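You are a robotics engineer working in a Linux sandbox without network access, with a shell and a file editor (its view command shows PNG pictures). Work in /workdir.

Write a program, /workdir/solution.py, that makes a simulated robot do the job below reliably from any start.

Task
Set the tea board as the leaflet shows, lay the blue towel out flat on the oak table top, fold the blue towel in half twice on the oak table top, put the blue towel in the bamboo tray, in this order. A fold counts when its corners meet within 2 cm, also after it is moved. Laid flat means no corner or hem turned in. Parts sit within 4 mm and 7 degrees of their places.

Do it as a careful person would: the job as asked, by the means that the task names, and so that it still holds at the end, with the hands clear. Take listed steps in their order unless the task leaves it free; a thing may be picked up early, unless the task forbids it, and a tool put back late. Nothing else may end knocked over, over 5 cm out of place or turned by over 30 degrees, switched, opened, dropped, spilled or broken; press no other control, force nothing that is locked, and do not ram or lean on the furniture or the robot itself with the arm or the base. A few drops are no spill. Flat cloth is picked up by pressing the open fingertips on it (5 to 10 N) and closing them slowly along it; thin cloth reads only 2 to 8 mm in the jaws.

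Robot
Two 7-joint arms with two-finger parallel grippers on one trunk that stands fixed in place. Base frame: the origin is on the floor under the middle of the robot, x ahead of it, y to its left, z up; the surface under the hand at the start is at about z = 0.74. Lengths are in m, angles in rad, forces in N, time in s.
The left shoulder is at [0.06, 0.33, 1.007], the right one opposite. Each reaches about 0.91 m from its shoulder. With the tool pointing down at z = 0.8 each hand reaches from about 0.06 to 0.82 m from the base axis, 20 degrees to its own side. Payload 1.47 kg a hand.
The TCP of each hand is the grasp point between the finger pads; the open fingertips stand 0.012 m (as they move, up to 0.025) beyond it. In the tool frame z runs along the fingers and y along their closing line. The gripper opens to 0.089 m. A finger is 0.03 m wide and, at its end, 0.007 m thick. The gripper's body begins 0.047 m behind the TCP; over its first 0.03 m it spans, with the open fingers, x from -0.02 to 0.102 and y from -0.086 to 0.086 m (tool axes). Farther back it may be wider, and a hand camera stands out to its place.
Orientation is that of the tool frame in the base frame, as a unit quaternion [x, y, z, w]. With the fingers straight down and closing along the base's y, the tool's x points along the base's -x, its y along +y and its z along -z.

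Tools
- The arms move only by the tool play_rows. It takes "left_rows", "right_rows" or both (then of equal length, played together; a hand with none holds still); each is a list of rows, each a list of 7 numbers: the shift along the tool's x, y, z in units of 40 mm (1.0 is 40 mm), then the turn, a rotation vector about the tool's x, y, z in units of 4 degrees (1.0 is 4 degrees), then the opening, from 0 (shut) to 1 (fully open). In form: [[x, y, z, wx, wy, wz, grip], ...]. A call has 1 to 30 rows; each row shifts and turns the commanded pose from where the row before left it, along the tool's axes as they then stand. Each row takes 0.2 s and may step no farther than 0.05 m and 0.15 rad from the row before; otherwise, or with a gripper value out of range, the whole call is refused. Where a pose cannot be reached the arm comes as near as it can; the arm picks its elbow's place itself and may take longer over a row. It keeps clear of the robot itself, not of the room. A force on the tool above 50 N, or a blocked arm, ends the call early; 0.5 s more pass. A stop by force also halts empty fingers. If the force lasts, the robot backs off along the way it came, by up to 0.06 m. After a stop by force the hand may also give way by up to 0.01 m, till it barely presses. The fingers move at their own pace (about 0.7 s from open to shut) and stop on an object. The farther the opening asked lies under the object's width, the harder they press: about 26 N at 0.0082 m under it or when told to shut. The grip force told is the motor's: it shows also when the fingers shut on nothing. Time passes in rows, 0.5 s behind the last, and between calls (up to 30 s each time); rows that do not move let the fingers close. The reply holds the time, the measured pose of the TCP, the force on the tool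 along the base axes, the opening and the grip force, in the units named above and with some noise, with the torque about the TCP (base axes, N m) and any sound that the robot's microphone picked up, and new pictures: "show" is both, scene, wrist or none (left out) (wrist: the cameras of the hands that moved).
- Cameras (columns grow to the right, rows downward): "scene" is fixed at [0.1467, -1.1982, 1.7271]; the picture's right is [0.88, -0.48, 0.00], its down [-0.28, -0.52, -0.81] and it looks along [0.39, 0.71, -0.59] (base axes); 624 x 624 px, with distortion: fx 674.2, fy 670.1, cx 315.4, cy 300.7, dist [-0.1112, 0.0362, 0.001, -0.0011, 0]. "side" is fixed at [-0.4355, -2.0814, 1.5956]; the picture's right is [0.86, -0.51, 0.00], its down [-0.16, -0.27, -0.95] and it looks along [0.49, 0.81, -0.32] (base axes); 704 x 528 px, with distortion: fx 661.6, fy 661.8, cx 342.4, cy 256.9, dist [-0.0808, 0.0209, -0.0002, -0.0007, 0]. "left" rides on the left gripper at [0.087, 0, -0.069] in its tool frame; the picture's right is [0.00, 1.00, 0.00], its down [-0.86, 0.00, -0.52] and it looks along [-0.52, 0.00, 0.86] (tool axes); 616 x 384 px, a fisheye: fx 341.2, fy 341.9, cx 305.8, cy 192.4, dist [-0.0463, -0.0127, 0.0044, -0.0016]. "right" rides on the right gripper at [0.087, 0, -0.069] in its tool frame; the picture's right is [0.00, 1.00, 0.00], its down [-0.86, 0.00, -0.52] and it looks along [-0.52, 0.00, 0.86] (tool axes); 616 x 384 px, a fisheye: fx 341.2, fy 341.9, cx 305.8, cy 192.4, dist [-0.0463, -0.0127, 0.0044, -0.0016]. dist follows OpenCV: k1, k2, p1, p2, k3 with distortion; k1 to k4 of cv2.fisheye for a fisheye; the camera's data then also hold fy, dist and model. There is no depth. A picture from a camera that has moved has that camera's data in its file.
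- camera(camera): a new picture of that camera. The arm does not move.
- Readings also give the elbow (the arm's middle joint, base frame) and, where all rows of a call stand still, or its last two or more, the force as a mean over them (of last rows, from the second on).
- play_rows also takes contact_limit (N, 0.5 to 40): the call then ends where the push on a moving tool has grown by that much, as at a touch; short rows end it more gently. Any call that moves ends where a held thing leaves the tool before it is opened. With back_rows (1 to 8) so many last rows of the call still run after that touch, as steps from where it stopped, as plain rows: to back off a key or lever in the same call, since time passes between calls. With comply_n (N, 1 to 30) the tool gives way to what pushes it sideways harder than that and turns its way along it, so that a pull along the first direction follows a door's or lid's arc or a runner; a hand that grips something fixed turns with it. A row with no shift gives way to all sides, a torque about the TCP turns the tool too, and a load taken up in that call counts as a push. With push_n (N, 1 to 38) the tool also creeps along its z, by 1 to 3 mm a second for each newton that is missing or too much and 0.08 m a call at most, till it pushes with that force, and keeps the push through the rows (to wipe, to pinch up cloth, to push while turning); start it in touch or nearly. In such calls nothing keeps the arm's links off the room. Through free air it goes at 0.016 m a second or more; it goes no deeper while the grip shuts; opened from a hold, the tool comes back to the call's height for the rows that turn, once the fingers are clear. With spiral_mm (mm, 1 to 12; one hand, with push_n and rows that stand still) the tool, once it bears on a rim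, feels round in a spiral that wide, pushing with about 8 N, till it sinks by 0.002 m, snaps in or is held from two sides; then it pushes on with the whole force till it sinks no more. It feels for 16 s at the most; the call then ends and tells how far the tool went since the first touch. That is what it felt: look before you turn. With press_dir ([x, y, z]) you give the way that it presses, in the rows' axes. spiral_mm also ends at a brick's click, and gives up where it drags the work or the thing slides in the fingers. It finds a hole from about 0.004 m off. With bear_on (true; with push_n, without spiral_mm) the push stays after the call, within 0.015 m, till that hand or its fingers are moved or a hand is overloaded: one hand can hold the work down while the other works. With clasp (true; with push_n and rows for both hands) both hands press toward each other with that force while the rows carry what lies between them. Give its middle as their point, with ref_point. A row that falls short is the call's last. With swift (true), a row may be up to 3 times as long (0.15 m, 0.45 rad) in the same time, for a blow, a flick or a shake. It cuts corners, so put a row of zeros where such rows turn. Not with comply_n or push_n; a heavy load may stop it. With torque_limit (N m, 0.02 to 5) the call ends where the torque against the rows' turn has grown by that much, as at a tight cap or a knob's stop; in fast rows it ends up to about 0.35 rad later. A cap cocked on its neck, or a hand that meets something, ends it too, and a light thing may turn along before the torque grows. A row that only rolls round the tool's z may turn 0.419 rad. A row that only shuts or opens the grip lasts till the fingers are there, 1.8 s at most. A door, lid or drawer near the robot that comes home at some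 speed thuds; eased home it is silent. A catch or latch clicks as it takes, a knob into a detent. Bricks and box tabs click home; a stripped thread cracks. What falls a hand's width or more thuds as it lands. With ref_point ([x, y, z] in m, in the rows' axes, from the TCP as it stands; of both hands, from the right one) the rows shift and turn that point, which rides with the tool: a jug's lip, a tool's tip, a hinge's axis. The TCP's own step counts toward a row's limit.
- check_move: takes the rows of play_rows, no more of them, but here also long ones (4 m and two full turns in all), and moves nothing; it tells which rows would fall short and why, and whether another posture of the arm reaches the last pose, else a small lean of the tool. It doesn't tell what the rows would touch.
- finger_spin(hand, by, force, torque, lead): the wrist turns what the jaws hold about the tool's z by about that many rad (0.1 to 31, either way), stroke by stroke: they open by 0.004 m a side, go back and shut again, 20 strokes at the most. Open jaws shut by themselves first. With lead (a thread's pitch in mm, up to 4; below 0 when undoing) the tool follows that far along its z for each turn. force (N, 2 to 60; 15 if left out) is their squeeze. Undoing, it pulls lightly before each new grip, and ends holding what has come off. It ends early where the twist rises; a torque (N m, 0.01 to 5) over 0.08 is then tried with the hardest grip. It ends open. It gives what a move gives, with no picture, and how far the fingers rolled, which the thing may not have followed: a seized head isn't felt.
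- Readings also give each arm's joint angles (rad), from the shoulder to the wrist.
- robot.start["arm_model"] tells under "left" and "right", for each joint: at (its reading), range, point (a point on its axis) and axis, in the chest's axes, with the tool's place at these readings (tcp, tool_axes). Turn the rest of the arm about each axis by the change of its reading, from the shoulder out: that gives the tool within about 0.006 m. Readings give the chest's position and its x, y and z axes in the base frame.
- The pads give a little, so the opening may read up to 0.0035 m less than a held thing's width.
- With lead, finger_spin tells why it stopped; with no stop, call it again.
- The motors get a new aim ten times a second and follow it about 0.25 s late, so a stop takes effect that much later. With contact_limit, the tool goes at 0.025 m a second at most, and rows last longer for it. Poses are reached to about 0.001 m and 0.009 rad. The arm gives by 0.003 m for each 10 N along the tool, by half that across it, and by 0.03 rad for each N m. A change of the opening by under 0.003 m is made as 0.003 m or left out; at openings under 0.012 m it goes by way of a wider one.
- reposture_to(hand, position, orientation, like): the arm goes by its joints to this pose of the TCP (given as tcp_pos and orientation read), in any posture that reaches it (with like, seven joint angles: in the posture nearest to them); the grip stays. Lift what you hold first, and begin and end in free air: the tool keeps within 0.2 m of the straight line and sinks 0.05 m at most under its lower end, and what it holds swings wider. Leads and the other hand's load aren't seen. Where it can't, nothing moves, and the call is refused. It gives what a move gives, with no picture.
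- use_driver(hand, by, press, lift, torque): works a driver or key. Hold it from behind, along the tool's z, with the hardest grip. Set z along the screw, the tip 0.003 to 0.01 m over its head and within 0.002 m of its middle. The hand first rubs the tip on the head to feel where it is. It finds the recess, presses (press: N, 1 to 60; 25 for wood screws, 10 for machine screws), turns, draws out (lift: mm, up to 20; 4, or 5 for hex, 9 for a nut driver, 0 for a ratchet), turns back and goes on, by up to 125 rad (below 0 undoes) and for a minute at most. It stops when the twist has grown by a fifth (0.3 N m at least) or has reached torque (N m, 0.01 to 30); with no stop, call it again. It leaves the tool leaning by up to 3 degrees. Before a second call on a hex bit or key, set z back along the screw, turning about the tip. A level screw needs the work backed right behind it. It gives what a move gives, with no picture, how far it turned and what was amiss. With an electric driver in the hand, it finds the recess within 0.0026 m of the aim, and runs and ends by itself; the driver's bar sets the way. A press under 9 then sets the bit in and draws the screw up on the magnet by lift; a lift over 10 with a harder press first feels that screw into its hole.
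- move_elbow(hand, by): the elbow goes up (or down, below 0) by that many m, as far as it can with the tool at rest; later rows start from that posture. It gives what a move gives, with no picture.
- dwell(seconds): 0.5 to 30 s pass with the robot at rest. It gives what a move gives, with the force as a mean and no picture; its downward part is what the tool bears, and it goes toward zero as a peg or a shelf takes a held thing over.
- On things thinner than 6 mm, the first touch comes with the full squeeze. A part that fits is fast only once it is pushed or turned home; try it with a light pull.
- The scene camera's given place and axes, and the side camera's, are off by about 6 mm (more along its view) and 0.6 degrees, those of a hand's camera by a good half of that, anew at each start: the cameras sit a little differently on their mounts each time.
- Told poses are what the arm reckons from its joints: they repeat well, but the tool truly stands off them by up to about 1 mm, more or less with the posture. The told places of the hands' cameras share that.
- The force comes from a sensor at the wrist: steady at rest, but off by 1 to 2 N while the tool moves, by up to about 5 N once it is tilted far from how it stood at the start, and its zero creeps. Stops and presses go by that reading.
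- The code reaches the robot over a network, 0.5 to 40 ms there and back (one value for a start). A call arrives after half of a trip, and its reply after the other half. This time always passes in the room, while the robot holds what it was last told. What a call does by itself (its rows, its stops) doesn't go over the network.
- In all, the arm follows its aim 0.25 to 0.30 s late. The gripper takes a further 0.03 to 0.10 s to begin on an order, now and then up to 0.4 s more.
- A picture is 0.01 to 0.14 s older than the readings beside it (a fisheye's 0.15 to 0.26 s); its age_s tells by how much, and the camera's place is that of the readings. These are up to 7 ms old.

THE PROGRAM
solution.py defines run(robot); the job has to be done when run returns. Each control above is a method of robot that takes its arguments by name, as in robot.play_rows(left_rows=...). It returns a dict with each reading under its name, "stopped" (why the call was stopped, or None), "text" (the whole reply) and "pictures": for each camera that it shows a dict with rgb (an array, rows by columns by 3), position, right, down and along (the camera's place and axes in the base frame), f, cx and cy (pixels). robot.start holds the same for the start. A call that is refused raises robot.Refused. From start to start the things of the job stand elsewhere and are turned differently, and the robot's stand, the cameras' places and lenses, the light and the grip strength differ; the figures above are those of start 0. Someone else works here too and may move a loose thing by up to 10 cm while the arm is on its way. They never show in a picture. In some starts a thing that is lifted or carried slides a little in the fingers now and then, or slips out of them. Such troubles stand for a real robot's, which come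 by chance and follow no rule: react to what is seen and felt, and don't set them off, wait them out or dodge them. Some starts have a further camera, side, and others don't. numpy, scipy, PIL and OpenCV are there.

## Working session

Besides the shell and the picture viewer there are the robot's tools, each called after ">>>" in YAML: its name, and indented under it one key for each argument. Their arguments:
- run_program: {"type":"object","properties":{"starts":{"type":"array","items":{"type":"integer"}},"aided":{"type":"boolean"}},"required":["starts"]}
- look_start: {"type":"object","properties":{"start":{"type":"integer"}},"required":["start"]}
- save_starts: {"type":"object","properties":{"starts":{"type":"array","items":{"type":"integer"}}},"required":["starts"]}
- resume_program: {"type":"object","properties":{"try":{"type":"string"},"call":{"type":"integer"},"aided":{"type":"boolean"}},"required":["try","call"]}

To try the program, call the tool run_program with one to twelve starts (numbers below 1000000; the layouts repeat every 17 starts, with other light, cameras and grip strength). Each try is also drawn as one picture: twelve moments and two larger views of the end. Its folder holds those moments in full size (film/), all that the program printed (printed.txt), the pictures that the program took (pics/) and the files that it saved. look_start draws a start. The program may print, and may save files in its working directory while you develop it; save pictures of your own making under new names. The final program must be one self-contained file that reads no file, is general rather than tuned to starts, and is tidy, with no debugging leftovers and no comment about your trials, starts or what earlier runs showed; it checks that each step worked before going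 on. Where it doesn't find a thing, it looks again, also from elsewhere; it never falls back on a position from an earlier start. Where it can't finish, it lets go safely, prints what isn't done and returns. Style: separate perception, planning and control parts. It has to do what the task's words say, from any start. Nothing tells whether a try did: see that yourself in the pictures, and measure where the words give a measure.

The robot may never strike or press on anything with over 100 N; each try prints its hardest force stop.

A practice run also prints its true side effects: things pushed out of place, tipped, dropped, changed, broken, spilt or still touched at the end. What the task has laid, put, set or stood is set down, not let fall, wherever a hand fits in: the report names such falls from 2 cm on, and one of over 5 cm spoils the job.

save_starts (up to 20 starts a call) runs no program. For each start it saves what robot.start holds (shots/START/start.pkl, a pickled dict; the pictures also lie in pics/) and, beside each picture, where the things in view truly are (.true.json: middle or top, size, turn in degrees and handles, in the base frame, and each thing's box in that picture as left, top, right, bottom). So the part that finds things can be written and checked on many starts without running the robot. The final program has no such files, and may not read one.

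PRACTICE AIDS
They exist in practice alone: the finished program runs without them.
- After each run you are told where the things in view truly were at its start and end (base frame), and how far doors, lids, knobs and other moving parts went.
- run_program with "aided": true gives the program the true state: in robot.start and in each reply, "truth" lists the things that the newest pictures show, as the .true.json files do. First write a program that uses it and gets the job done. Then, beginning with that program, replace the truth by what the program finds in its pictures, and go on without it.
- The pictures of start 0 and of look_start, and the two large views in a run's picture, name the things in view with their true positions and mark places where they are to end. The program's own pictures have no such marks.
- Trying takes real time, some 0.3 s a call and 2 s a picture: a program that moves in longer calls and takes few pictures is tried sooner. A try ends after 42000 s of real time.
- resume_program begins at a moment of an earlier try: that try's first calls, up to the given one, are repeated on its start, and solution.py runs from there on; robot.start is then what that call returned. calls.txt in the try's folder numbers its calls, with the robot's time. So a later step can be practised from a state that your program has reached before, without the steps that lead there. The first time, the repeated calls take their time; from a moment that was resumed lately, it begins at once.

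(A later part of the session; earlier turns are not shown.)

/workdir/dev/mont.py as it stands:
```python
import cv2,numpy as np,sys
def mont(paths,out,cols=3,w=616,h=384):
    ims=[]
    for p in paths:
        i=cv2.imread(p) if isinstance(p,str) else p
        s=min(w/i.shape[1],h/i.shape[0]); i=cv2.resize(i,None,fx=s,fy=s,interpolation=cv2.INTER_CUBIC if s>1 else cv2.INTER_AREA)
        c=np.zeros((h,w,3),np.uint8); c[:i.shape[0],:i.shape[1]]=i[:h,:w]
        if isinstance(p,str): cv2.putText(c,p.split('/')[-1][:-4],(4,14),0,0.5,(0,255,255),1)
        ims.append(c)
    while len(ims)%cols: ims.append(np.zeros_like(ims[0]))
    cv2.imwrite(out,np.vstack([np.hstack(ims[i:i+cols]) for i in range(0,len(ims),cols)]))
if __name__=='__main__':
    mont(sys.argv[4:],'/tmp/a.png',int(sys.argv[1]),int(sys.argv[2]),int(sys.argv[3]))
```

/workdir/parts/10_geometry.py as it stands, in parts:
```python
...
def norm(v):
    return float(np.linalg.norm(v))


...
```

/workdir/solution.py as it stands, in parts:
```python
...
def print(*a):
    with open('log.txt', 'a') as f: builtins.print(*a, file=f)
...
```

```bash
cd /workdir; cat parts/70_tea.py
```

```text
# ---------------------------------------------------------------- the job: the tea set

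class TeaSet:
    """As the leaflet shows: the teapot in the big ring, with its spout to the left when seen
    from it toward the cups; then the infuser in it, the lid on that, and a cup in each small ring."""

    HAND = "right"
    LOOKOUTS = ((0.41, 0.02), (0.41, -0.36), (0.3, -0.2), (0.33, 0.1), (0.48, -0.52), (0.55, -0.15))
    FOOT_OVER_BOARD = {POT: 0.0, INFUSER: 0.028, LID: 0.059, CUP: 0.0}
    SEATED = {POT: 0.0025, INFUSER: 0.005, LID: 0.0045, CUP: 0.0025}    # a part that stops higher has landed on an edge
    TRIES = 6

    def __init__(self, station):
        self.station, self.arms = station, station.arms
        self.board = None
        self.loose, self.placed = [], []
        self.towel = np.zeros((0, 3))
        self.doubted = np.zeros(3)

    def run(self):
        for hand in SHOULDER:
            self.arms.reposture(hand, self.station.home(hand))
        self.survey(self.calibrate())
        for kind in (POT, INFUSER, LID):
            self.set_part(kind, POT_SEAT)
        for seat in sorted(CUP_SEATS, key=lambda seat: -self.board.point(seat)[0]):
            self.set_part(CUP, seat)

    # -- finding things

    def lookout(self, index):
        place = at(self.LOOKOUTS[index], self.station.z)
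        pose = looking_at(place, 0.43, allowed_yaw(self.HAND, place, 0.0), 0.42)
        return self.station.look_from(self.HAND, pose, MAX_OPENING)

    def find_board(self):
        views = []
        for index in range(len(self.LOOKOUTS)):
            views.append(self.lookout(index))
            found = [find_board(view, self.station.z, MAP_LOW, MAP_HIGH) for view in views[-2:] if index > 0]
            if any(found):
                self.board = max(filter(None, found), key=lambda board: board.quality)
                return views
        raise Unfinished("the tea board was not found")

    def calibrate(self):
        """Looks at the board from all round, to learn how the camera sits on the hand.
        Returns the views from the lookouts."""
        for _ in range(3):
            far = self.find_board()
            middle = self.board.point((0, 0))
            stands = ((allowed_yaw(self.HAND, middle, 0.0), 0.27, 0.0), (-1.57, 0.24, 0.3), (-3.14, 0.3, 0.6), (-4.6, 0.24, 0.1))
            near = [self.station.look_from(self.HAND, looking_at(middle, distance, yaw, tilt), ceiling=0.12)
                    for yaw, distance, tilt in stands]
            mount, board = calibrate(near + far[-2:], self.board)
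            if all(fit_board([view], board).quality > 0.55 for view in near):
                self.station.mounts[self.HAND], self.board = mount, board
                for view in far:
                    view.remount(mount)
                return far
        raise Unfinished("the tea board could not be measured")

    def survey(self, views=()):
        """Finds the loose parts afresh, from more places as long as some are missing."""
        views, self.loose = list(views), []
        for index in range(len(self.LOOKOUTS)):
            if index >= len(views):
                views.append(self.lookout(index))
                self.follow_board(views[index])
            self.station.table.add(views[index], self.station.z)
            self.station.table.add_under(board_points(self.board))
            self.note_parts(views[index])
            if index > 0 and not any(self.missing(kind) for kind in self.FOOT_OVER_BOARD):
                break
        self.towel = towel_points(views, self.station.z)
        self.station.table.add_under(np.vstack([self.towel] + [body_points(thing) for thing in self.loose]))
        for pot in (thing for thing in self.loose if thing.kind is POT):
            pot.spout, _ = find_spout(views, pot.foot)

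    def missing(self, kind, among=None):
        among = self.loose + self.placed if among is None else among
        return (4 if kind is CUP else 1) - sum(thing.kind is kind for thing in among)

    def note_parts(self, view):
        """Adds what the view shows to the loose parts; of two at one place, the clearer is kept."""
        surface = ndimage.binary_dilation(self.station.table.surface(), np.ones((9, 9)))
        things = list(self.loose)
        for kind in (kind for kind in self.FOOT_OVER_BOARD if self.missing(kind, self.placed)):
            for thing in find_parts(view, kind, self.station.z, MAP_LOW, MAP_HIGH, 6):
                if self.over_board(thing.foot):
                    top = view.slide_to(thing.foot + kind.height * UP, self.station.z + BOARD_TOP + kind.height)
                    thing = fit_part(view, kind, top - kind.height * UP)
                if surface[map_cells(thing.foot)]:
                    thing.quality += 0.3 * (kind is POT) - 0.3 * norm(thing.foot[:2] - view.place[:2])
                    things.append(thing)
        self.loose = []
        for thing in sorted(things, key=lambda thing: -thing.quality):
            apart = all(norm((thing.foot - other.foot)[:2]) > 0.6 * (thing.kind.radius + other.kind.radius)
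                        for other in self.loose + self.placed)
            if apart and self.missing(thing.kind):
                self.loose.append(thing)

    def over_board(self, place):
        return bool(np.all(abs(turned(place[:2] - self.board.middle[:2], -self.board.yaw)) < BOARD_SIZE / 2))

    def free_rings(self, but=None):
        """The rings that nothing hides, leaving out the one at the place but."""
        hidden = [thing.foot for thing in self.placed] + ([] if but is None else [but])
        return [ring for ring in RINGS if all(norm((self.board.point(ring[0]) - h)[:2]) > 0.02 for h in hidden)]

    def follow_board(self, view, but=None):
        """Measures the board anew, and tells if it has been moved; what stands on it has gone along."""
        rings = self.free_rings(but)
        here = fit_board([view], self.board, rings)
        found = here if here.quality > 0.45 else find_board(view, self.station.z, MAP_LOW, MAP_HIGH, rings)
        if found is None or (found is not here and found.quality < here.quality + 0.2):
            return False
        found.yaw = self.board.yaw + wrap(found.yaw - self.board.yaw, math.pi)
        shift = max(norm(found.point(seat) - self.board.point(seat)) for seat, _, _ in RINGS)
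        if norm(view.place - found.middle) > 0.3 and shift < 0.012:
            return False
        for thing in self.placed:
            local = turned(thing.foot[:2] - self.board.middle[:2], -self.board.yaw)
            thing.foot = at(found.point(local), thing.foot[2])
            thing.spout += found.yaw - self.board.yaw
        self.board = found
        return shift > 0.005

    def clutter(self, but=None):
        things = [body_points(thing) for thing in self.loose + self.placed if thing is not but]
        return np.vstack(things + [board_points(self.board), self.towel, self.station.table.backdrop(self.station.z)])

    def seat_of(self, kind, local):
        if kind in (INFUSER, LID):
            return at(self.placed[-1].foot, self.board.point(local)[2] + self.FOOT_OVER_BOARD[kind])
        return self.board.point(local)

    def hover(self, thing, yaw):
        back = 0.04 * heading(yaw) if thing.kind is POT else np.zeros(2)
        pose = Pose(thing.foot + at(-back, thing.kind.height + 0.06), yaw)
        self.station.travel({self.HAND: pose}, {self.HAND: approach_opening(thing.kind)}, rest=2, ceiling=0.15)
        self.station.swing_elbow_out(self.HAND)
        return self.station.view(self.HAND)

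    def refind(self, thing, view, least=0.45):
        """Measures a part anew, if it is still near where it was."""
        found = fit_part(view, thing.kind, thing.foot)
        if found.quality < least:
            near = find_parts(view, thing.kind, thing.foot[2], thing.foot[:2] - 0.12, thing.foot[:2] + 0.12)
            others = [other for other in self.loose + self.placed if other is not thing and other.kind is thing.kind]
            near = [t for t in near if all(norm((t.foot - other.foot)[:2]) > 0.025 for other in others)]
            found = min(near, key=lambda t: norm(t.foot - thing.foot), default=None)
        thing.quality = found.quality if found else 0.0
        if found:
            thing.foot = found.foot
        return found is not None

    def measure_pot(self, pot):
        """Tells the spout from the handle, from the side."""
        for _ in range(3):
            low, high = yaw_range(self.HAND, pot.foot)
            yaws = [yaw for yaw in wrap(pot.spout) + math.pi * np.arange(-2.5, 2) if low <= yaw <= high]
            yaw = min(yaws, key=lambda yaw: abs(yaw - self.arms.pose(self.HAND).yaw))
            view = self.station.look_from(self.HAND, looking_at(pot.foot + 0.04 * UP, 0.22, yaw, -0.15), ceiling=0.15)
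            if not self.refind(pot, view):
                return False
            pot.spout, margin = find_spout([view], pot.foot)
            if margin > 0.08 and abs(wrap(pot.spout - yaw - math.pi / 2, math.pi)) < 0.7:
                return True
        return False

    # -- moving them

    def set_part(self, kind, local):
        for _ in range(self.TRIES):
            things = [thing for thing in self.loose if thing.kind is kind]
            if things:
                thing = min(things, key=lambda thing: norm(thing.foot - self.board.point(local)))
                if self.take_and_set(thing, local):
                    self.loose.remove(thing)
                    self.placed.append(thing)
                    return
                if thing.quality > 0:
                    continue
            self.survey()
        raise Unfinished(f"the {kind.name} is not in its place")

    def take_and_set(self, thing, local):
        """One try; a part that doesn't sit is taken back to where it stood.
        If the try fails, thing.quality tells whether the thing's place is still known."""
        kind = thing.kind
        if kind is POT and not self.measure_pot(thing):
            return False
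        take, put = plan_grip(self.HAND, thing, self.seat_of(kind, local), self.board.yaw + math.pi / 2,
                              self.clutter(but=thing), self.arms.pose(self.HAND).yaw)
        before = thing.foot
        if not self.refind(thing, self.hover(thing, take)) or norm(thing.foot - before) > 0.012:
            return False
        if not self.grip(thing, take):
            return False
        origin, gap = thing.foot, self.deliver(thing, local, put)
        if gap is not None:
            self.let_go(kind)
            if self.is_seated(thing, local, sure=gap < self.SEATED[kind]):
                return True
            if not (thing.quality > 0 and self.grip(thing, self.arms.pose(self.HAND).yaw)):
                return False
        if self.holds(kind) and self.carry(thing, origin, take):
            self.lower(holding(kind, origin, take))
        self.let_go(kind)
        thing.quality = 0.0
        return False

    def has_gone(self, thing):
        """A last look from just over a part. What it doubts twice at the same place is there after all."""
        last = fit_part(self.station.view(self.HAND), thing.kind, thing.foot)
        if (last.quality > 0.3 and norm(last.foot - thing.foot) < 0.003) or norm(thing.foot - self.doubted) < 0.003:
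            return False
        self.doubted = thing.foot
        return True

    def grip(self, thing, yaw):
        kind = thing.kind
        pose = holding(kind, thing.foot, yaw)
        over = pose.shifted(UP * (kind.height - kind.grip_height + 0.004))
        if self.arms.go(self.HAND, over.at_height(self.arms.pose(self.HAND).p[2]), over, rest=2, speed=0.15):
            if self.has_gone(thing):
                return False
            self.arms.go(self.HAND, pose, speed=0.025, contact_limit=7)
        if norm(self.arms.pose(self.HAND).p - pose.p) < 0.004:
            self.arms.jaws({self.HAND: max(0.0, kind.grip_width - 0.012)})
            if self.holds(kind):
                return True
        self.let_go(kind)
        return False

    def holds(self, kind):
        return abs(self.arms.opening(self.HAND) - kind.grip_width + 0.001) < 0.005

    def deliver(self, thing, local, yaw):
        """Carries a held part to its seat, also if that has moved, and lowers it there.
        Returns how far above the seat it stopped, or None."""
        kind, start = thing.kind, self.arms.pose(self.HAND)
        spout_offset, in_hand = thing.spout - start.yaw, start.p[2] - thing.foot[2]
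        for _ in range(3):
            if kind is POT:
                yaw += wrap(self.board.yaw + math.pi / 2 - spout_offset - yaw)
            if not self.carry(thing, self.seat_of(kind, local), yaw):
                return None
            if self.follow_board(self.station.view(self.HAND), but=thing.foot):
                continue
            thing.foot, thing.spout = self.seat_of(kind, local), yaw + spout_offset
            fingers_on_pot = 0.008 if kind is INFUSER else 0.0
            gap = self.feel_into_seat(kind, Pose(thing.foot + (in_hand + fingers_on_pot) * UP, yaw))
            return gap if self.holds(kind) else None
        return None

    def carry(self, thing, seat, yaw):
        """Brings a held part to just over a seat; False if it did not get there."""
        kind, start = thing.kind, self.arms.pose(self.HAND)
        clutter, in_hand = self.clutter(but=thing), holding(kind, np.zeros(3), yaw).p
        radius = 0.08 if kind is POT else max(kind.radius, kind.grip_width / 2 + 0.013) + 0.007
        end = seat + (0.052 if kind is INFUSER else 0.024) * UP
        way = plan_carry(start.p - in_hand, end, radius, clutter, self.station.table.surface())
        lengths = np.cumsum([1e-6] + [norm((b - a)[:2]) + 1e-6 for a, b in zip(way, way[1:])])
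        poses = [holding(kind, foot, start.yaw + share * (yaw - start.yaw))
                 for foot, share in zip(way, (lengths - lengths[0]) / (lengths[-1] - lengths[0]))]
        poses = keep_clear(poses, kind.grip_width, clutter) + [holding(kind, end, yaw)]
        arrived = self.arms.go(self.HAND, *poses, speed=0.16, rest=2)
        thing.foot = self.arms.pose(self.HAND).p - in_hand
        return arrived and self.holds(kind)

    def lower(self, goal, over=0.0):
        """Lowers the hand until its load touches; returns how far above the goal that was."""
        here = self.arms.pose(self.HAND)
        over = goal.at_height(max(here.p[2], goal.p[2] + over))
        self.arms.go(self.HAND, here.at_height(over.p[2]), over, rest=1, speed=0.05)
        self.arms.go(self.HAND, goal.shifted(-0.005 * UP), speed=0.015, contact_limit=3)
        return self.arms.pose(self.HAND).p[2] - goal.p[2]

    def feel_into_seat(self, kind, goal):
        """Lowers a part; if it lands on an edge, tries a little to each side."""
        tries = [(self.lower(goal), goal)]
        for side in spokes(4):
            if tries[-1][0] < self.SEATED[kind]:
                break
            beside = goal.shifted(at(0.0016 * side, 0.0))
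            tries.append((self.lower(beside, tries[-1][0] + 0.002), beside))
        gap, best = min(tries, key=lambda tried: tried[0])
        return gap if best is tries[-1][1] else self.lower(best, tries[-1][0] + 0.002)

    def let_go(self, kind):
        self.arms.jaws({self.HAND: approach_opening(kind)})
        here = self.arms.pose(self.HAND)
        self.arms.go(self.HAND, here.shifted(UP * (kind.height - kind.grip_height + 0.01)), speed=0.1)

    def is_seated(self, thing, local, sure):
        """Looks at a part that was set down; unless it was felt to sit, it has to be right in the middle,
        and clear to see. The lid never is, as it is of the pot's colour."""
        view = self.hover(thing, self.arms.pose(self.HAND).yaw)
        self.follow_board(view, but=thing.foot)
        seat = self.seat_of(thing.kind, local)
        if not self.refind(thing, view, 0.25 if sure or thing.kind is LID else 0.45):
            return False
        miss, upright = norm((thing.foot - seat)[:2]), thing.kind is not CUP or thing.quality > 0.6
        return miss < 0.004 and upright if sure else miss < 0.002 and (thing.quality > 0.8 or thing.kind is LID)
```

```bash
cd /workdir; cat parts/*.py > solution.py; python3 -m pyflakes solution.py 2>&1 | head; python3 -c "import solution; print('ok')"; grep -n "truth\|open(\|print(" solution.py; cp solution.py old/final_A.py
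```

```text
python3.13: No module named pyflakes
ok
769:    def is_open(self, ragged=0.017):
775:        return (self.is_open() and self.area > 0.97 * SIDE ** 2 and self.frame.sides.min() > SIDE - 1.5 * leeway
2329:            print("The towel lies flat.")
2333:            print(f"{failed} did not come out right.")
2455:        if not cloth.is_open(0.026) or len(done) >= self.STROKES or self.around.inland_at(cloth.outline).min() <= 0:
2596:        print("The tea board is set.")
2598:        print("The towel lies folded in the tray.")
2600:        print(f"Stopped, since {reason}. Not done: {'; '.join(undone)}.")
```

>>> run_program:
  starts: [5001,5002,5003,5004,5005,5006,5007,5008,5009,5010,5011,5012]
  aided: false

```text
start 5001: the program ran to its end; ended at 394 s after 213 calls; force stops 0; side effects: none; picture: runs/054_start5001/film.png
truly, at the start (base frame, m): tea board middle [0.496, -0.085, 0.748], turned -96.0 degrees; clay teapot middle [0.285, -0.304, 0.772], turned 166.0 degrees; tea infuser middle [0.239, -0.102, 0.759], turned -87.0 degrees; teapot lid middle [0.353, -0.17, 0.756], turned -90.0 degrees; tea cup middle [0.267, 0.137, 0.76], turned 170.0 degrees; tea cup middle [0.346, 0.078, 0.76], turned -9.0 degrees; tea cup middle [0.355, -0.008, 0.76], turned -114.0 degrees; tea cup middle [0.318, -0.087, 0.76], turned 75.0 degrees; blue towel middle [0.343, 0.173, 0.758], its own corners [[0.382, 0.219, 0.743], [0.368, 0.099, 0.741], [0.351, 0.193, 0.782], [0.334, 0.307, 0.741]], 24% lying open; oak table top top [0.515, 0.11, 0.74], turned -90.0 degrees; cloth tray top [0.33, 0.46, 0.745], turned -90.0 degrees; bamboo tray middle [0.33, 0.46, 0.751], turned -90.0 degrees; tea set leaflet middle [0.703, -0.134, 0.873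], turned -90.0 degrees
truly, at the end (base frame, m): tea board middle [0.496, -0.085, 0.748], turned -96.0 degrees; clay teapot middle [0.502, -0.017, 0.784], turned -97.0 degrees; tea infuser middle [0.502, -0.017, 0.799], turned -85.0 degrees; teapot lid middle [0.502, -0.017, 0.827], turned -90.0 degrees; tea cup middle [0.451, -0.168, 0.772], turned -176.0 degrees; tea cup middle [0.457, -0.103, 0.772], turned 82.0 degrees; tea cup middle [0.528, -0.11, 0.772], turned -113.0 degrees; tea cup middle [0.522, -0.176, 0.772], turned 75.0 degrees; blue towel middle [0.33, 0.457, 0.749], its own corners [[0.263, 0.385, 0.753], [0.263, 0.387, 0.746], [0.262, 0.385, 0.748], [0.264, 0.384, 0.749]], 26% lying open; oak table top top [0.515, 0.11, 0.74], turned -90.0 degrees; cloth tray top [0.33, 0.46, 0.745], turned -90.0 degrees; bamboo tray middle [0.33, 0.46, 0.751], turned -90.0 degrees; tea set leaflet middle [0.703, -0.134, 0.873], turned -90.0 degrees
The tea board is set.
The towel lies flat.
The towel lies folded in the tray.

start 5002: the program ran to its end; ended at 992 s after 480 calls; force stops 0; side effects: none; picture: runs/054_start5002/film.png
truly, at the start (base frame, m): tea board middle [0.55, -0.218, 0.748], turned -85.0 degrees; clay teapot middle [0.38, -0.404, 0.772], turned -16.0 degrees; tea infuser middle [0.306, -0.269, 0.759], turned -91.0 degrees; teapot lid middle [0.391, -0.273, 0.756], turned -101.0 degrees; tea cup middle [0.283, -0.054, 0.76], turned -82.0 degrees; tea cup middle [0.386, -0.04, 0.76], turned 117.0 degrees; tea cup middle [0.307, -0.181, 0.76], turned -143.0 degrees; tea cup middle [0.391, -0.184, 0.76], turned -125.0 degrees; blue towel middle [0.441, 0.11, 0.759], its own corners [[0.48, 0.161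, 0.741], [0.463, 0.041, 0.741], [0.437, 0.128, 0.787], [0.421, 0.226, 0.741]], 26% lying open; oak table top top [0.565, 0.01, 0.74], turned -90.0 degrees; cloth tray top [0.38, 0.36, 0.745], turned -90.0 degrees; bamboo tray middle [0.38, 0.36, 0.751], turned -90.0 degrees; tea set leaflet middle [0.776, -0.229, 0.873], turned -88.0 degrees
truly, at the end (base frame, m): tea board middle [0.545, -0.222, 0.748], turned -83.0 degrees; clay teapot middle [0.536, -0.153, 0.784], turned -83.0 degrees; tea infuser middle [0.537, -0.153, 0.799], turned -92.0 degrees; teapot lid middle [0.537, -0.154, 0.827], turned -99.0 degrees; tea cup middle [0.512, -0.249, 0.772], turned -90.0 degrees; tea cup middle [0.583, -0.239, 0.772], turned 116.0 degrees; tea cup middle [0.52, -0.314, 0.772], turned -142.0 degrees; tea cup middle [0.592, -0.305, 0.772], turned -123.0 degrees; blue towel middle [0.378, 0.357, 0.749], its own corners [[0.312, 0.287, 0.756], [0.314, 0.287, 0.746], [0.309, 0.286, 0.747], [0.31, 0.282, 0.753]], 26% lying open; oak table top top [0.565, 0.01, 0.74], turned -90.0 degrees; cloth tray top [0.38, 0.361, 0.745], turned -90.0 degrees; bamboo tray middle [0.38, 0.361, 0.751], turned -90.0 degrees
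The tea board is set.
The towel lies flat.
The second fold did not come out right.
The towel lies flat.
The second fold did not come out right.
The towel lies flat.
The towel lies folded in the tray.

start 5003: the program ran to its end; ended at 2152 s after 1025 calls; force stops 0; side effects: none; picture: runs/054_start5003/film.png
truly, at the start (base frame, m): tea board middle [0.508, -0.208, 0.748], turned -89.0 degrees; clay teapot middle [0.331, -0.415, 0.772], turned -112.0 degrees; tea infuser middle [0.248, -0.252, 0.759], turned -52.0 degrees; teapot lid middle [0.305, -0.147, 0.756], turned 81.0 degrees; tea cup middle [0.213, -0.045, 0.76], turned 28.0 degrees; tea cup middle [0.328, -0.036, 0.76], turned -83.0 degrees; tea cup middle [0.35, -0.261, 0.76], turned -89.0 degrees; tea cup middle [0.427, -0.02, 0.76], turned -134.0 degrees; blue towel middle [0.429, 0.145, 0.757], its own corners [[0.466, 0.195, 0.745], [0.459, 0.072, 0.741], [0.281, 0.133, 0.741], [0.445, 0.275, 0.741]], 34% lying open; oak table top top [0.515, 0.06, 0.74], turned -90.0 degrees; cloth tray top [0.33, 0.41, 0.745], turned -90.0 degrees; tea set leaflet middle [0.714, -0.14, 0.873], turned -89.0 degrees; bamboo tray middle [0.33, 0.41, 0.751], turned -90.0 degrees
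truly, at the end (base frame, m): tea board middle [0.508, -0.208, 0.748], turned -89.0 degrees; clay teapot middle [0.506, -0.14, 0.784], turned -87.0 degrees; tea infuser middle [0.505, -0.14, 0.799], turned -53.0 degrees; teapot lid middle [0.505, -0.14, 0.827], turned 86.0 degrees; tea cup middle [0.473, -0.231, 0.772], turned -1.0 degrees; tea cup middle [0.474, -0.297, 0.772], turned -83.0 degrees; tea cup middle [0.546, -0.295, 0.772], turned -89.0 degrees; tea cup middle [0.546, -0.23, 0.772], turned -135.0 degrees; blue towel middle [0.363, 0.116, 0.744], its own corners [[0.5, -0.033, 0.741], [0.499, 0.238, 0.75], [0.23, 0.261, 0.752], [0.228, 0.0, 0.754]], 88% lying open; oak table top top [0.515, 0.06, 0.74], turned -90.0 degrees; cloth tray top [0.329, 0.413, 0.745], turned -90.0 degrees; bamboo tray middle [0.329, 0.413, 0.751], turned -90.0 degrees
The tea board is set.
The towel lies flat.
The second fold did not come out right.
The towel lies flat.
Putting it in the tray did not come out right.
The towel lies flat.
The second fold did not come out right.
The towel lies flat.
The second fold did not come out right.
Stopped, since the towel did not come flat. Not done: laying the towel flat, folding it twice and putting it in the tray.

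start 5004: the program ran to its end; ended at 1155 s after 550 calls; force stops 0; side effects: none; picture: runs/054_start5004/film.png
truly, at the start (base frame, m): tea board middle [0.535, -0.269, 0.748], turned 91.0 degrees; clay teapot middle [0.315, -0.418, 0.772], turned -168.0 degrees; tea infuser middle [0.376, -0.283, 0.759], turned 47.0 degrees; teapot lid middle [0.391, -0.182, 0.756], turned -98.0 degrees; tea cup middle [0.277, -0.049, 0.76], turned -72.0 degrees; tea cup middle [0.38, -0.037, 0.76], turned -3.0 degrees; tea cup middle [0.302, -0.176, 0.76], turned 57.0 degrees; tea cup middle [0.517, -0.053, 0.76], turned 80.0 degrees; blue towel middle [0.374, 0.089, 0.758], its own corners [[0.405, 0.137, 0.741], [0.406, 0.011, 0.741], [0.419, 0.077, 0.781], [0.359, 0.21, 0.741]], 24% lying open; oak table top top [0.565, 0.01, 0.74], turned -90.0 degrees; cloth tray top [0.38, 0.36, 0.745], turned -90.0 degrees; bamboo tray middle [0.38, 0.36, 0.751], turned -90.0 degrees; tea set leaflet middle [0.766, -0.218, 0.873], turned -88.0 degrees
truly, at the end (base frame, m): tea board middle [0.535, -0.269, 0.748], turned 91.0 degrees; clay teapot middle [0.536, -0.337, 0.784], turned 92.0 degrees; tea infuser middle [0.537, -0.337, 0.799], turned 48.0 degrees; teapot lid middle [0.537, -0.337, 0.827], turned -99.0 degrees; tea cup middle [0.497, -0.182, 0.772], turned -72.0 degrees; tea cup middle [0.569, -0.18, 0.772], turned -4.0 degrees; tea cup middle [0.499, -0.247, 0.772], turned 57.0 degrees; tea cup middle [0.57, -0.246, 0.772], turned 80.0 degrees; blue towel middle [0.379, 0.358, 0.749], its own corners [[0.311, 0.289, 0.748], [0.312, 0.288, 0.758], [0.314, 0.286, 0.76], [0.314, 0.292, 0.763]], 26% lying open; oak table top top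 [0.565, 0.01, 0.74], turned -90.0 degrees; cloth tray top [0.38, 0.365, 0.745], turned -90.0 degrees; bamboo tray middle [0.38, 0.365, 0.751], turned -90.0 degrees
The tea board is set.
The towel lies flat.
Putting it in the tray did not come out right.
The towel lies flat.
Putting it in the tray did not come out right.
The towel lies flat.
The towel lies folded in the tray.

start 5005: the program ran to its end; ended at 880 s after 436 calls; force stops 0; side effects: none; picture: runs/054_start5005/film.png
truly, at the start (base frame, m): tea board middle [0.548, -0.185, 0.748], turned 84.0 degrees; clay teapot middle [0.433, -0.428, 0.772], turned -95.0 degrees; tea infuser middle [0.282, -0.295, 0.759], turned -90.0 degrees; teapot lid middle [0.404, -0.273, 0.756], turned -83.0 degrees; tea cup middle [0.297, -0.121, 0.76], turned 78.0 degrees; tea cup middle [0.393, -0.167, 0.76], turned -152.0 degrees; tea cup middle [0.397, -0.062, 0.76], turned 172.0 degrees; tea cup middle [0.299, -0.034, 0.76], turned -117.0 degrees; blue towel middle [0.482, 0.111, 0.76], its own corners [[0.505, 0.163, 0.748], [0.51, 0.045, 0.741], [0.487, 0.119, 0.788], [0.483, 0.234, 0.741]], 24% lying open; oak table top top [0.565, 0.01, 0.74], turned -90.0 degrees; cloth tray top [0.38, 0.36, 0.745], turned -90.0 degrees; bamboo tray middle [0.38, 0.36, 0.751], turned -90.0 degrees
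truly, at the end (base frame, m): tea board middle [0.548, -0.185, 0.748], turned 84.0 degrees; clay teapot middle [0.541, -0.253, 0.784], turned 85.0 degrees; tea infuser middle [0.541, -0.253, 0.799], turned -86.0 degrees; teapot lid middle [0.541, -0.253, 0.827], turned -85.0 degrees; tea cup middle [0.514, -0.159, 0.772], turned 76.0 degrees; tea cup middle [0.586, -0.167, 0.772], turned -152.0 degrees; tea cup middle [0.593, -0.102, 0.772], turned 171.0 degrees; tea cup middle [0.521, -0.094, 0.772], turned -118.0 degrees; blue towel middle [0.379, 0.355, 0.749], its own corners [[0.309, 0.289, 0.746], [0.309, 0.289, 0.756], [0.307, 0.283, 0.747], [0.306, 0.288, 0.748]], 26% lying open; oak table top top [0.565, 0.01, 0.74], turned -90.0 degrees; cloth tray top [0.38, 0.359, 0.745], turned -90.0 degrees; bamboo tray middle [0.38, 0.359, 0.751], turned -90.0 degrees
The tea board is set.
The towel lies flat.
The second fold did not come out right.
The towel lies flat.
The second fold did not come out right.
The towel lies flat.
The towel lies folded in the tray.

start 5006: the program ran to its end; ended at 1599 s after 738 calls; force stops 0; side effects: none; picture: runs/054_start5006/film.png
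truly, at the start (base frame, m): tea board middle [0.548, -0.4, 0.748], turned 90.0 degrees; clay teapot middle [0.337, -0.476, 0.772], turned -87.0 degrees; tea infuser middle [0.294, -0.276, 0.759], turned -92.0 degrees; teapot lid middle [0.437, -0.595, 0.756], turned 72.0 degrees; tea cup middle [0.452, -0.138, 0.76], turned -83.0 degrees; tea cup middle [0.377, -0.126, 0.76], turned -66.0 degrees; tea cup middle [0.299, -0.184, 0.76], turned 99.0 degrees; tea cup middle [0.402, -0.312, 0.76], turned 42.0 degrees; blue towel middle [0.433, 0.002, 0.76], its own corners [[0.466, 0.054, 0.746], [0.467, -0.063, 0.741], [0.454, -0.002, 0.799], [0.426, 0.123, 0.742]], 24% lying open; oak table top top [0.565, -0.09, 0.74], turned -90.0 degrees; cloth tray top [0.38, 0.26, 0.745], turned -90.0 degrees; bamboo tray middle [0.38, 0.26, 0.751], turned -90.0 degrees; tea set leaflet middle [0.748, -0.289, 0.873], turned -91.0 degrees
truly, at the end (base frame, m): tea board middle [0.547, -0.4, 0.748], turned 90.0 degrees; clay teapot middle [0.546, -0.469, 0.784], turned 90.0 degrees; tea infuser middle [0.546, -0.469, 0.799], turned -96.0 degrees; teapot lid middle [0.547, -0.469, 0.827], turned 72.0 degrees; tea cup middle [0.583, -0.378, 0.772], turned -73.0 degrees; tea cup middle [0.511, -0.311, 0.772], turned -65.0 degrees; tea cup middle [0.511, -0.377, 0.772], turned 99.0 degrees; tea cup middle [0.584, -0.312, 0.772], turned 44.0 degrees; blue towel middle [0.38, 0.256, 0.75], its own corners [[0.306, 0.184, 0.747], [0.315, 0.187, 0.746], [0.317, 0.188, 0.764], [0.313, 0.183, 0.756]], 27% lying open; oak table top top [0.565, -0.09, 0.74], turned -90.0 degrees; cloth tray top [0.38, 0.263, 0.745], turned -90.0 degrees; bamboo tray middle [0.38, 0.263, 0.751],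 turned -90.0 degrees; tea set leaflet middle [0.756, -0.289, 0.873], turned -92.0 degrees
The tea board is set.
The towel lies flat.
The second fold did not come out right.
The towel lies flat.
The towel lies folded in the tray.

start 5007: the program ran to its end; ended at 1031 s after 509 calls; force stops 0; side effects: none; picture: runs/054_start5007/film.png
truly, at the start (base frame, m): tea board middle [0.527, -0.21, 0.748], turned 91.0 degrees; clay teapot middle [0.302, -0.382, 0.772], turned -122.0 degrees; tea infuser middle [0.276, -0.227, 0.759], turned -69.0 degrees; teapot lid middle [0.371, -0.246, 0.756], turned 93.0 degrees; tea cup middle [0.48, 0.006, 0.76], turned 49.0 degrees; tea cup middle [0.397, -0.083, 0.76], turned -171.0 degrees; tea cup middle [0.317, 0.069, 0.76], turned -101.0 degrees; tea cup middle [0.318, -0.096, 0.76], turned 136.0 degrees; blue towel middle [0.421, 0.157, 0.758], its own corners [[0.467, 0.205, 0.741], [0.452, 0.084, 0.741], [0.404, 0.15, 0.781], [0.41, 0.29, 0.741]], 28% lying open; oak table top top [0.565, 0.06, 0.74], turned -90.0 degrees; cloth tray top [0.38, 0.41, 0.745], turned -90.0 degrees; bamboo tray middle [0.38, 0.41, 0.751], turned -90.0 degrees; tea set leaflet middle [0.743, -0.181, 0.873], turned -93.0 degrees
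truly, at the end (base frame, m): tea board middle [0.532, -0.21, 0.748], turned 92.0 degrees; clay teapot middle [0.534, -0.278, 0.784], turned 91.0 degrees; tea infuser middle [0.535, -0.278, 0.799], turned -68.0 degrees; teapot lid middle [0.535, -0.278, 0.827], turned 93.0 degrees; tea cup middle [0.565, -0.12, 0.772], turned 47.0 degrees; tea cup middle [0.566, -0.187, 0.772], turned -171.0 degrees; tea cup middle [0.492, -0.122, 0.772], turned -101.0 degrees; tea cup middle [0.496, -0.189, 0.772], turned 142.0 degrees; blue towel middle [0.379, 0.407, 0.749], its own corners [[0.309, 0.336, 0.746], [0.311, 0.335, 0.754], [0.309, 0.338, 0.753], [0.315, 0.336, 0.746]], 26% lying open; oak table top top [0.565, 0.06, 0.74], turned -90.0 degrees; cloth tray top [0.38, 0.41, 0.745], turned -90.0 degrees; bamboo tray middle [0.38, 0.41, 0.751], turned -90.0 degrees
The tea board is set.
The towel lies flat.
Putting it in the tray did not come out right.
The towel lies flat.
The towel lies folded in the tray.

start 5008: the program ran to its end; ended at 1883 s after 899 calls; force stops 0; side effects: none; picture: runs/054_start5008/film.png
truly, at the start (base frame, m): tea board middle [0.555, -0.304, 0.748], turned -86.0 degrees; clay teapot middle [0.37, -0.434, 0.772], turned 88.0 degrees; tea infuser middle [0.328, -0.306, 0.759], turned -113.0 degrees; teapot lid middle [0.319, 0.04, 0.756], turned 77.0 degrees; tea cup middle [0.302, -0.123, 0.76], turned -64.0 degrees; tea cup middle [0.528, -0.071, 0.76], turned 135.0 degrees; tea cup middle [0.282, -0.202, 0.76], turned -83.0 degrees; tea cup middle [0.388, -0.216, 0.76], turned -105.0 degrees; blue towel middle [0.456, 0.087, 0.758], its own corners [[0.495, 0.136, 0.748], [0.493, 0.02, 0.741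], [0.335, 0.015, 0.751], [0.443, 0.21, 0.741]], 34% lying open; oak table top top [0.565, 0.01, 0.74], turned -90.0 degrees; cloth tray top [0.38, 0.36, 0.745], turned -90.0 degrees; bamboo tray middle [0.38, 0.36, 0.751], turned -90.0 degrees; tea set leaflet middle [0.765, -0.234, 0.873], turned -92.0 degrees
truly, at the end (base frame, m): tea board middle [0.556, -0.304, 0.748], turned -86.0 degrees; clay teapot middle [0.55, -0.235, 0.784], turned -85.0 degrees; tea infuser middle [0.549, -0.236, 0.799], turned -117.0 degrees; teapot lid middle [0.549, -0.236, 0.827], turned 76.0 degrees; tea cup middle [0.522, -0.329, 0.772], turned -74.0 degrees; tea cup middle [0.593, -0.324, 0.772], turned 135.0 degrees; tea cup middle [0.525, -0.394, 0.772], turned -84.0 degrees; tea cup middle [0.598, -0.39, 0.772], turned -105.0 degrees; blue towel middle [0.379, 0.358, 0.749], its own corners [[0.309, 0.288, 0.756], [0.314, 0.288, 0.748], [0.31, 0.287, 0.75], [0.312, 0.285, 0.757]], 26% lying open; oak table top top [0.565, 0.01, 0.74], turned -90.0 degrees; cloth tray top [0.38, 0.364, 0.745], turned -90.0 degrees; bamboo tray middle [0.38, 0.364, 0.751], turned -90.0 degrees
The tea board is set.
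The towel lies flat.
The second fold did not come out right.
The towel lies flat.
The second fold did not come out right.
The towel lies flat.
The second fold did not come out right.
The towel lies flat.
The towel lies folded in the tray.

start 5009: the program ran to its end; ended at 463 s after 250 calls; force stops 0; side effects: none; picture: runs/054_start5009/film.png
truly, at the start (base frame, m): tea board middle [0.5, -0.287, 0.748], turned 97.0 degrees; clay teapot middle [0.281, -0.516, 0.772], turned 70.0 degrees; tea infuser middle [0.239, -0.334, 0.759], turned 85.0 degrees; teapot lid middle [0.354, -0.351, 0.756], turned -90.0 degrees; tea cup middle [0.261, -0.15, 0.76], turned 12.0 degrees; tea cup middle [0.337, -0.133, 0.76], turned -168.0 degrees; tea cup middle [0.262, -0.248, 0.76], turned -119.0 degrees; tea cup middle [0.34, -0.213, 0.76], turned -102.0 degrees; blue towel middle [0.436, 0.038, 0.759], its own corners [[0.464, 0.083, 0.744], [0.454, -0.038, 0.741], [0.412, 0.01, 0.745], [0.437, 0.153, 0.741]], 26% lying open; oak table top top [0.515, -0.04, 0.74], turned -90.0 degrees; cloth tray top [0.33, 0.31, 0.745], turned -90.0 degrees; bamboo tray middle [0.33, 0.31, 0.751], turned -90.0 degrees; tea set leaflet middle [0.715, -0.278, 0.873], turned -90.0 degrees
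truly, at the end (base frame, m): tea board middle [0.5, -0.287, 0.748], turned 97.0 degrees; clay teapot middle [0.508, -0.355, 0.784], turned 97.0 degrees; tea infuser middle [0.509, -0.355, 0.799], turned 85.0 degrees; teapot lid middle [0.509, -0.355, 0.827], turned -90.0 degrees; tea cup middle [0.452, -0.203, 0.772], turned 12.0 degrees; tea cup middle [0.525, -0.195, 0.772], turned -168.0 degrees; tea cup middle [0.461, -0.269, 0.772], turned -119.0 degrees; tea cup middle [0.532, -0.261, 0.772], turned -103.0 degrees; blue towel middle [0.327, 0.302, 0.749], its own corners [[0.255, 0.235, 0.754], [0.259, 0.237, 0.746], [0.254, 0.234, 0.747], [0.256, 0.231, 0.748]], 26% lying open; oak table top top [0.515, -0.04, 0.74], turned -90.0 degrees; cloth tray top [0.33, 0.309, 0.745], turned -90.0 degrees; bamboo tray middle [0.33, 0.309, 0.751], turned -90.0 degrees; tea set leaflet middle [0.715, -0.278, 0.873], turned -90.0 degrees
The tea board is set.
The towel lies flat.
The towel lies folded in the tray.

start 5010: the program ran to its end; ended at 531 s after 270 calls; force stops 0; side effects: none; picture: runs/054_start5010/film.png
truly, at the start (base frame, m): tea board middle [0.546, -0.232, 0.748], turned -85.0 degrees; clay teapot middle [0.367, -0.371, 0.772], turned -85.0 degrees; tea infuser middle [0.277, -0.265, 0.759], turned -61.0 degrees; teapot lid middle [0.413, -0.258, 0.756], turned -92.0 degrees; tea cup middle [0.42, -0.047, 0.76], turned -101.0 degrees; tea cup middle [0.34, -0.461, 0.76], turned 178.0 degrees; tea cup middle [0.302, -0.092, 0.76], turned -178.0 degrees; tea cup middle [0.392, -0.158, 0.76], turned -36.0 degrees; blue towel middle [0.477, 0.09, 0.759], its own corners [[0.501, 0.146, 0.742], [0.5, 0.023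, 0.741], [0.484, 0.109, 0.789], [0.485, 0.216, 0.741]], 27% lying open; oak table top top [0.565, 0.01, 0.74], turned -90.0 degrees; cloth tray top [0.38, 0.36, 0.745], turned -90.0 degrees; bamboo tray middle [0.38, 0.36, 0.751], turned -90.0 degrees; tea set leaflet middle [0.764, -0.211, 0.873], turned -94.0 degrees
truly, at the end (base frame, m): tea board middle [0.546, -0.232, 0.748], turned -86.0 degrees; clay teapot middle [0.541, -0.163, 0.784], turned -86.0 degrees; tea infuser middle [0.541, -0.165, 0.799], turned -63.0 degrees; teapot lid middle [0.541, -0.165, 0.827], turned -93.0 degrees; tea cup middle [0.584, -0.252, 0.772], turned -100.0 degrees; tea cup middle [0.517, -0.323, 0.772], turned 179.0 degrees; tea cup middle [0.513, -0.257, 0.772], turned 160.0 degrees; tea cup middle [0.588, -0.317, 0.772], turned -36.0 degrees; blue towel middle [0.38, 0.36, 0.749], its own corners [[0.311, 0.29, 0.758], [0.326, 0.303, 0.748], [0.311, 0.289, 0.746], [0.316, 0.285, 0.758]], 26% lying open; oak table top top [0.565, 0.01, 0.74], turned -90.0 degrees; cloth tray top [0.38, 0.36, 0.745], turned -90.0 degrees; bamboo tray middle [0.38, 0.36, 0.751], turned -90.0 degrees
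The tea board is set.
The towel lies flat.
The towel lies folded in the tray.

start 5011: the program ran to its end; ended at 473 s after 253 calls; force stops 0; side effects: none; picture: runs/054_start5011/film.png
truly, at the start (base frame, m): tea board middle [0.636, -0.327, 0.748], turned -90.0 degrees; clay teapot middle [0.44, -0.492, 0.772], turned 136.0 degrees; tea infuser middle [0.401, -0.34, 0.759], turned -84.0 degrees; teapot lid middle [0.501, -0.28, 0.756], turned -84.0 degrees; tea cup middle [0.411, -0.169, 0.76], turned 63.0 degrees; tea cup middle [0.561, -0.086, 0.76], turned 121.0 degrees; tea cup middle [0.364, -0.246, 0.76], turned -100.0 degrees; tea cup middle [0.489, -0.197, 0.76], turned -83.0 degrees; blue towel middle [0.542, 0.053, 0.757], its own corners [[0.578, 0.115, 0.745], [0.584, -0.014, 0.741], [0.414, -0.001, 0.741], [0.52, 0.179, 0.741]], 31% lying open; oak table top top [0.665, -0.04, 0.74], turned -90.0 degrees; cloth tray top [0.48, 0.31, 0.745], turned -90.0 degrees; bamboo tray middle [0.48, 0.31, 0.751], turned -90.0 degrees
truly, at the end (base frame, m): tea board middle [0.636, -0.327, 0.748], turned -90.0 degrees; clay teapot middle [0.637, -0.259, 0.784], turned -91.0 degrees; tea infuser middle [0.637, -0.26, 0.799], turned -85.0 degrees; teapot lid middle [0.637, -0.26, 0.827], turned -85.0 degrees; tea cup middle [0.6, -0.416, 0.772], turned 62.0 degrees; tea cup middle [0.672, -0.416, 0.772], turned 121.0 degrees; tea cup middle [0.599, -0.35, 0.772], turned -100.0 degrees; tea cup middle [0.671, -0.35, 0.772], turned -83.0 degrees; blue towel middle [0.482, 0.31, 0.749], its own corners [[0.416, 0.239, 0.758], [0.416, 0.24, 0.746], [0.412, 0.238, 0.747], [0.417, 0.235, 0.757]], 26% lying open; oak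 table top top [0.665, -0.04, 0.74], turned -90.0 degrees; cloth tray top [0.48, 0.31, 0.745], turned -90.0 degrees; bamboo tray middle [0.48, 0.31, 0.751], turned -90.0 degrees
The tea board is set.
The towel lies flat.
The towel lies folded in the tray.

start 5012: the program ran to its end; ended at 2135 s after 1045 calls; force stops 0; side effects: none; picture: runs/054_start5012/film.png
truly, at the start (base frame, m): tea board middle [0.543, -0.286, 0.748], turned -97.0 degrees; clay teapot middle [0.347, -0.382, 0.772], turned -90.0 degrees; tea infuser middle [0.476, -0.091, 0.759], turned 125.0 degrees; teapot lid middle [0.388, -0.274, 0.756], turned -62.0 degrees; tea cup middle [0.343, -0.135, 0.76], turned 107.0 degrees; tea cup middle [0.357, -0.026, 0.76], turned 153.0 degrees; tea cup middle [0.3, -0.286, 0.76], turned -10.0 degrees; tea cup middle [0.381, -0.467, 0.76], turned 6.0 degrees; blue towel middle [0.49, 0.079, 0.757], its own corners [[0.514, 0.137, 0.749], [0.532, 0.014, 0.741], [0.373, 0.009, 0.741], [0.468, 0.205, 0.741]], 31% lying open; oak table top top [0.565, 0.01, 0.74], turned -90.0 degrees; cloth tray top [0.38, 0.36, 0.745], turned -90.0 degrees; bamboo tray middle [0.38, 0.36, 0.751], turned -90.0 degrees; tea set leaflet middle [0.762, -0.204, 0.873], turned -88.0 degrees
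truly, at the end (base frame, m): tea board middle [0.543, -0.286, 0.748], turned -97.0 degrees; clay teapot middle [0.551, -0.219, 0.784], turned -96.0 degrees; tea infuser middle [0.551, -0.219, 0.799], turned 124.0 degrees; teapot lid middle [0.551, -0.22, 0.827], turned -62.0 degrees; tea cup middle [0.504, -0.305, 0.772], turned 107.0 degrees; tea cup middle [0.497, -0.369, 0.772], turned 170.0 degrees; tea cup middle [0.569, -0.377, 0.772], turned -13.0 degrees; tea cup middle [0.575, -0.312, 0.772], turned 12.0 degrees; blue towel middle [0.465, 0.056, 0.742], its own corners [[0.339, 0.213, 0.755], [0.311, -0.076, 0.741], [0.594, -0.095, 0.759], [0.612, 0.181, 0.749]], 96% lying open; oak table top top [0.565, 0.01, 0.74], turned -90.0 degrees; cloth tray top [0.38, 0.36, 0.745], turned -90.0 degrees; bamboo tray middle [0.38, 0.36, 0.751], turned -90.0 degrees
The tea board is set.
The towel lies flat.
The first fold did not come out right.
The towel lies flat.
The first fold did not come out right.
The towel lies flat.
The first fold did not come out right.
The towel lies flat.
The first fold did not come out right.
The towel lies flat.
The first fold did not come out right.
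The towel lies flat.
The first fold did not come out right.
The towel lies flat.
The first fold did not come out right.
The towel lies flat.
The first fold did not come out right.
The towel lies flat.
The first fold did not come out right.
The towel lies flat.
The first fold did not come out right.
The towel lies flat.
The first fold did not come out right.
The towel lies flat.
The first fold did not come out right.
The towel lies flat.
The first fold did not come out right.
The towel lies flat.
The first fold did not come out right.
The towel lies flat.
The first fold did not come out right.
The towel lies flat.
The first fold did not come out right.
Stopped, since the towel is not folded in the tray. Not done: laying the towel flat, folding it twice and putting it in the tray.
```

```bash
cd /workdir
python3 - <<'EOF'
import numpy as np
C={5001:[[0.263, 0.385, 0.753], [0.263, 0.387, 0.746], [0.262, 0.385, 0.748], [0.264, 0.384, 0.749]],
5002:[[0.312, 0.287, 0.756], [0.314, 0.287, 0.746], [0.309, 0.286, 0.747], [0.31, 0.282, 0.753]],
5004:[[0.311, 0.289, 0.748], [0.312, 0.288, 0.758], [0.314, 0.286, 0.76], [0.314, 0.292, 0.763]],
5005:[[0.309, 0.289, 0.746], [0.309, 0.289, 0.756], [0.307, 0.283, 0.747], [0.306, 0.288, 0.748]],
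5006:[[0.306, 0.184, 0.747], [0.315, 0.187, 0.746], [0.317, 0.188, 0.764], [0.313, 0.183, 0.756]],
5007:[[0.309, 0.336, 0.746], [0.311, 0.335, 0.754], [0.309, 0.338, 0.753], [0.315, 0.336, 0.746]],
5008:[[0.309, 0.288, 0.756], [0.314, 0.288, 0.748], [0.31, 0.287, 0.75], [0.312, 0.285, 0.757]],
5009:[[0.255, 0.235, 0.754], [0.259, 0.237, 0.746], [0.254, 0.234, 0.747], [0.256, 0.231, 0.748]],
5010:[[0.311, 0.29, 0.758], [0.326, 0.303, 0.748], [0.311, 0.289, 0.746], [0.316, 0.285, 0.758]],
5011:[[0.416, 0.239, 0.758], [0.416, 0.24, 0.746], [0.412, 0.238, 0.747], [0.417, 0.235, 0.757]]}
for k,c in C.items():
    c=np.array(c); d=c[:,None]-c; print(k, round(1000*np.linalg.norm(d,axis=-1).max(),1), round(1000*np.linalg.norm(d[...,:2],axis=-1).max(),1))
EOF
ls runs/054_start5012; for d in runs/054_start*; do echo $d $(ls $d/pics/*.png | wc -l) $(stat -c %y $d/calls.txt | cut -c12-19) $(stat -c %y $(ls $d/pics/*.png | tail -1) | cut -c12-19); done; sed -n 150,175p runs/054_start5012/calls.txt | cut -c1-220
```

```text
5001 7.3 3.2
5002 10.2 6.4
5004 15.6 6.0
5005 11.0 6.3
5006 20.6 11.7
5007 9.4 6.3
5008 9.7 5.0
5009 9.2 6.7
5010 22.9 20.6
5011 12.1 5.8
calls.txt
film
film.png
pics
printed.txt
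solution.py
runs/054_start5001 51 00:00:00 00:00:00
runs/054_start5002 88 00:00:00 00:00:00
runs/054_start5003 154 00:00:00 00:00:00
runs/054_start5004 96 00:00:00 00:00:00
runs/054_start5005 83 00:00:00 00:00:00
runs/054_start5006 120 00:00:00 00:00:00
runs/054_start5007 91 00:00:00 00:00:00
runs/054_start5008 137 00:00:00 00:00:00
runs/054_start5009 55 00:00:00 00:00:00
runs/054_start5010 60 00:00:00 00:00:00
runs/054_start5011 56 00:00:00 00:00:00
runs/054_start5012 155 00:00:00 00:00:00
150 248.1 s play_rows
151 249.0 s play_rows
152 251.1 s play_rows
153 253.1 s play_rows
154 254.2 s play_rows
155 259.8 s play_rows
156 259.8 s camera
157 266.4 s play_rows
158 267.5 s play_rows
159 267.5 s camera
160 268.5 s play_rows
161 270.0 s play_rows
162 278.4 s play_rows
163 282.7 s play_rows
164 284.0 s play_rows
165 287.9 s play_rows
166 288.8 s play_rows
167 290.1 s play_rows
168 291.4 s play_rows
169 292.3 s play_rows
170 294.2 s play_rows
171 296.2 s play_rows
172 297.3 s play_rows
173 302.9 s play_rows
174 302.9 s camera
175 308.7 s play_rows
```

```bash
cd /workdir; d=runs/054_start5012; ls $d/pics/*.png | sed -n 38,80p | xargs -n1 basename | tr '\n' ' '; python3 dev/mont.py 6 308 192 $(ls $d/pics/*.png | sed -n 38,79p); cat $d/pics/$(ls $d/pics | grep json | sed -n 60p)
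```

```text
1063_right.png 1065_right.png 1072_right.png 1075_right.png 107_right.png 1091_right.png 1094_right.png 109_right.png 1111_right.png 1113_right.png 111_right.png 116_right.png 123_right.png 125_right.png 128_right.png 133_right.png 139_right.png 142_right.png 145_right.png 165_right.png 168_right.png 187_right.png 190_right.png 207_right.png 211_right.png 229_right.png 231_right.png 239_right.png 243_right.png 260_right.png 264_right.png 281_right.png 284_right.png 301_right.png 309_right.png 312_right.png 329_right.png 331_right.png 339_right.png 343_right.png 360_right.png 368_right.png 375_right.png {"position": [0.2932, -0.1725, 0.9019], "right": [-0.9957, -0.087, -0.0311], "down": [-0.0905, 0.85, 0.5189], "along": [-0.0188, 0.5195, -0.8543], "f": 341.2, "cx": 305.8, "cy": 192.4, "fy": 341.9, "dist": [-0.0463, -0.0127, 0.0044, -0.0016], "model": "fisheye", "age_s": 0.185}
```

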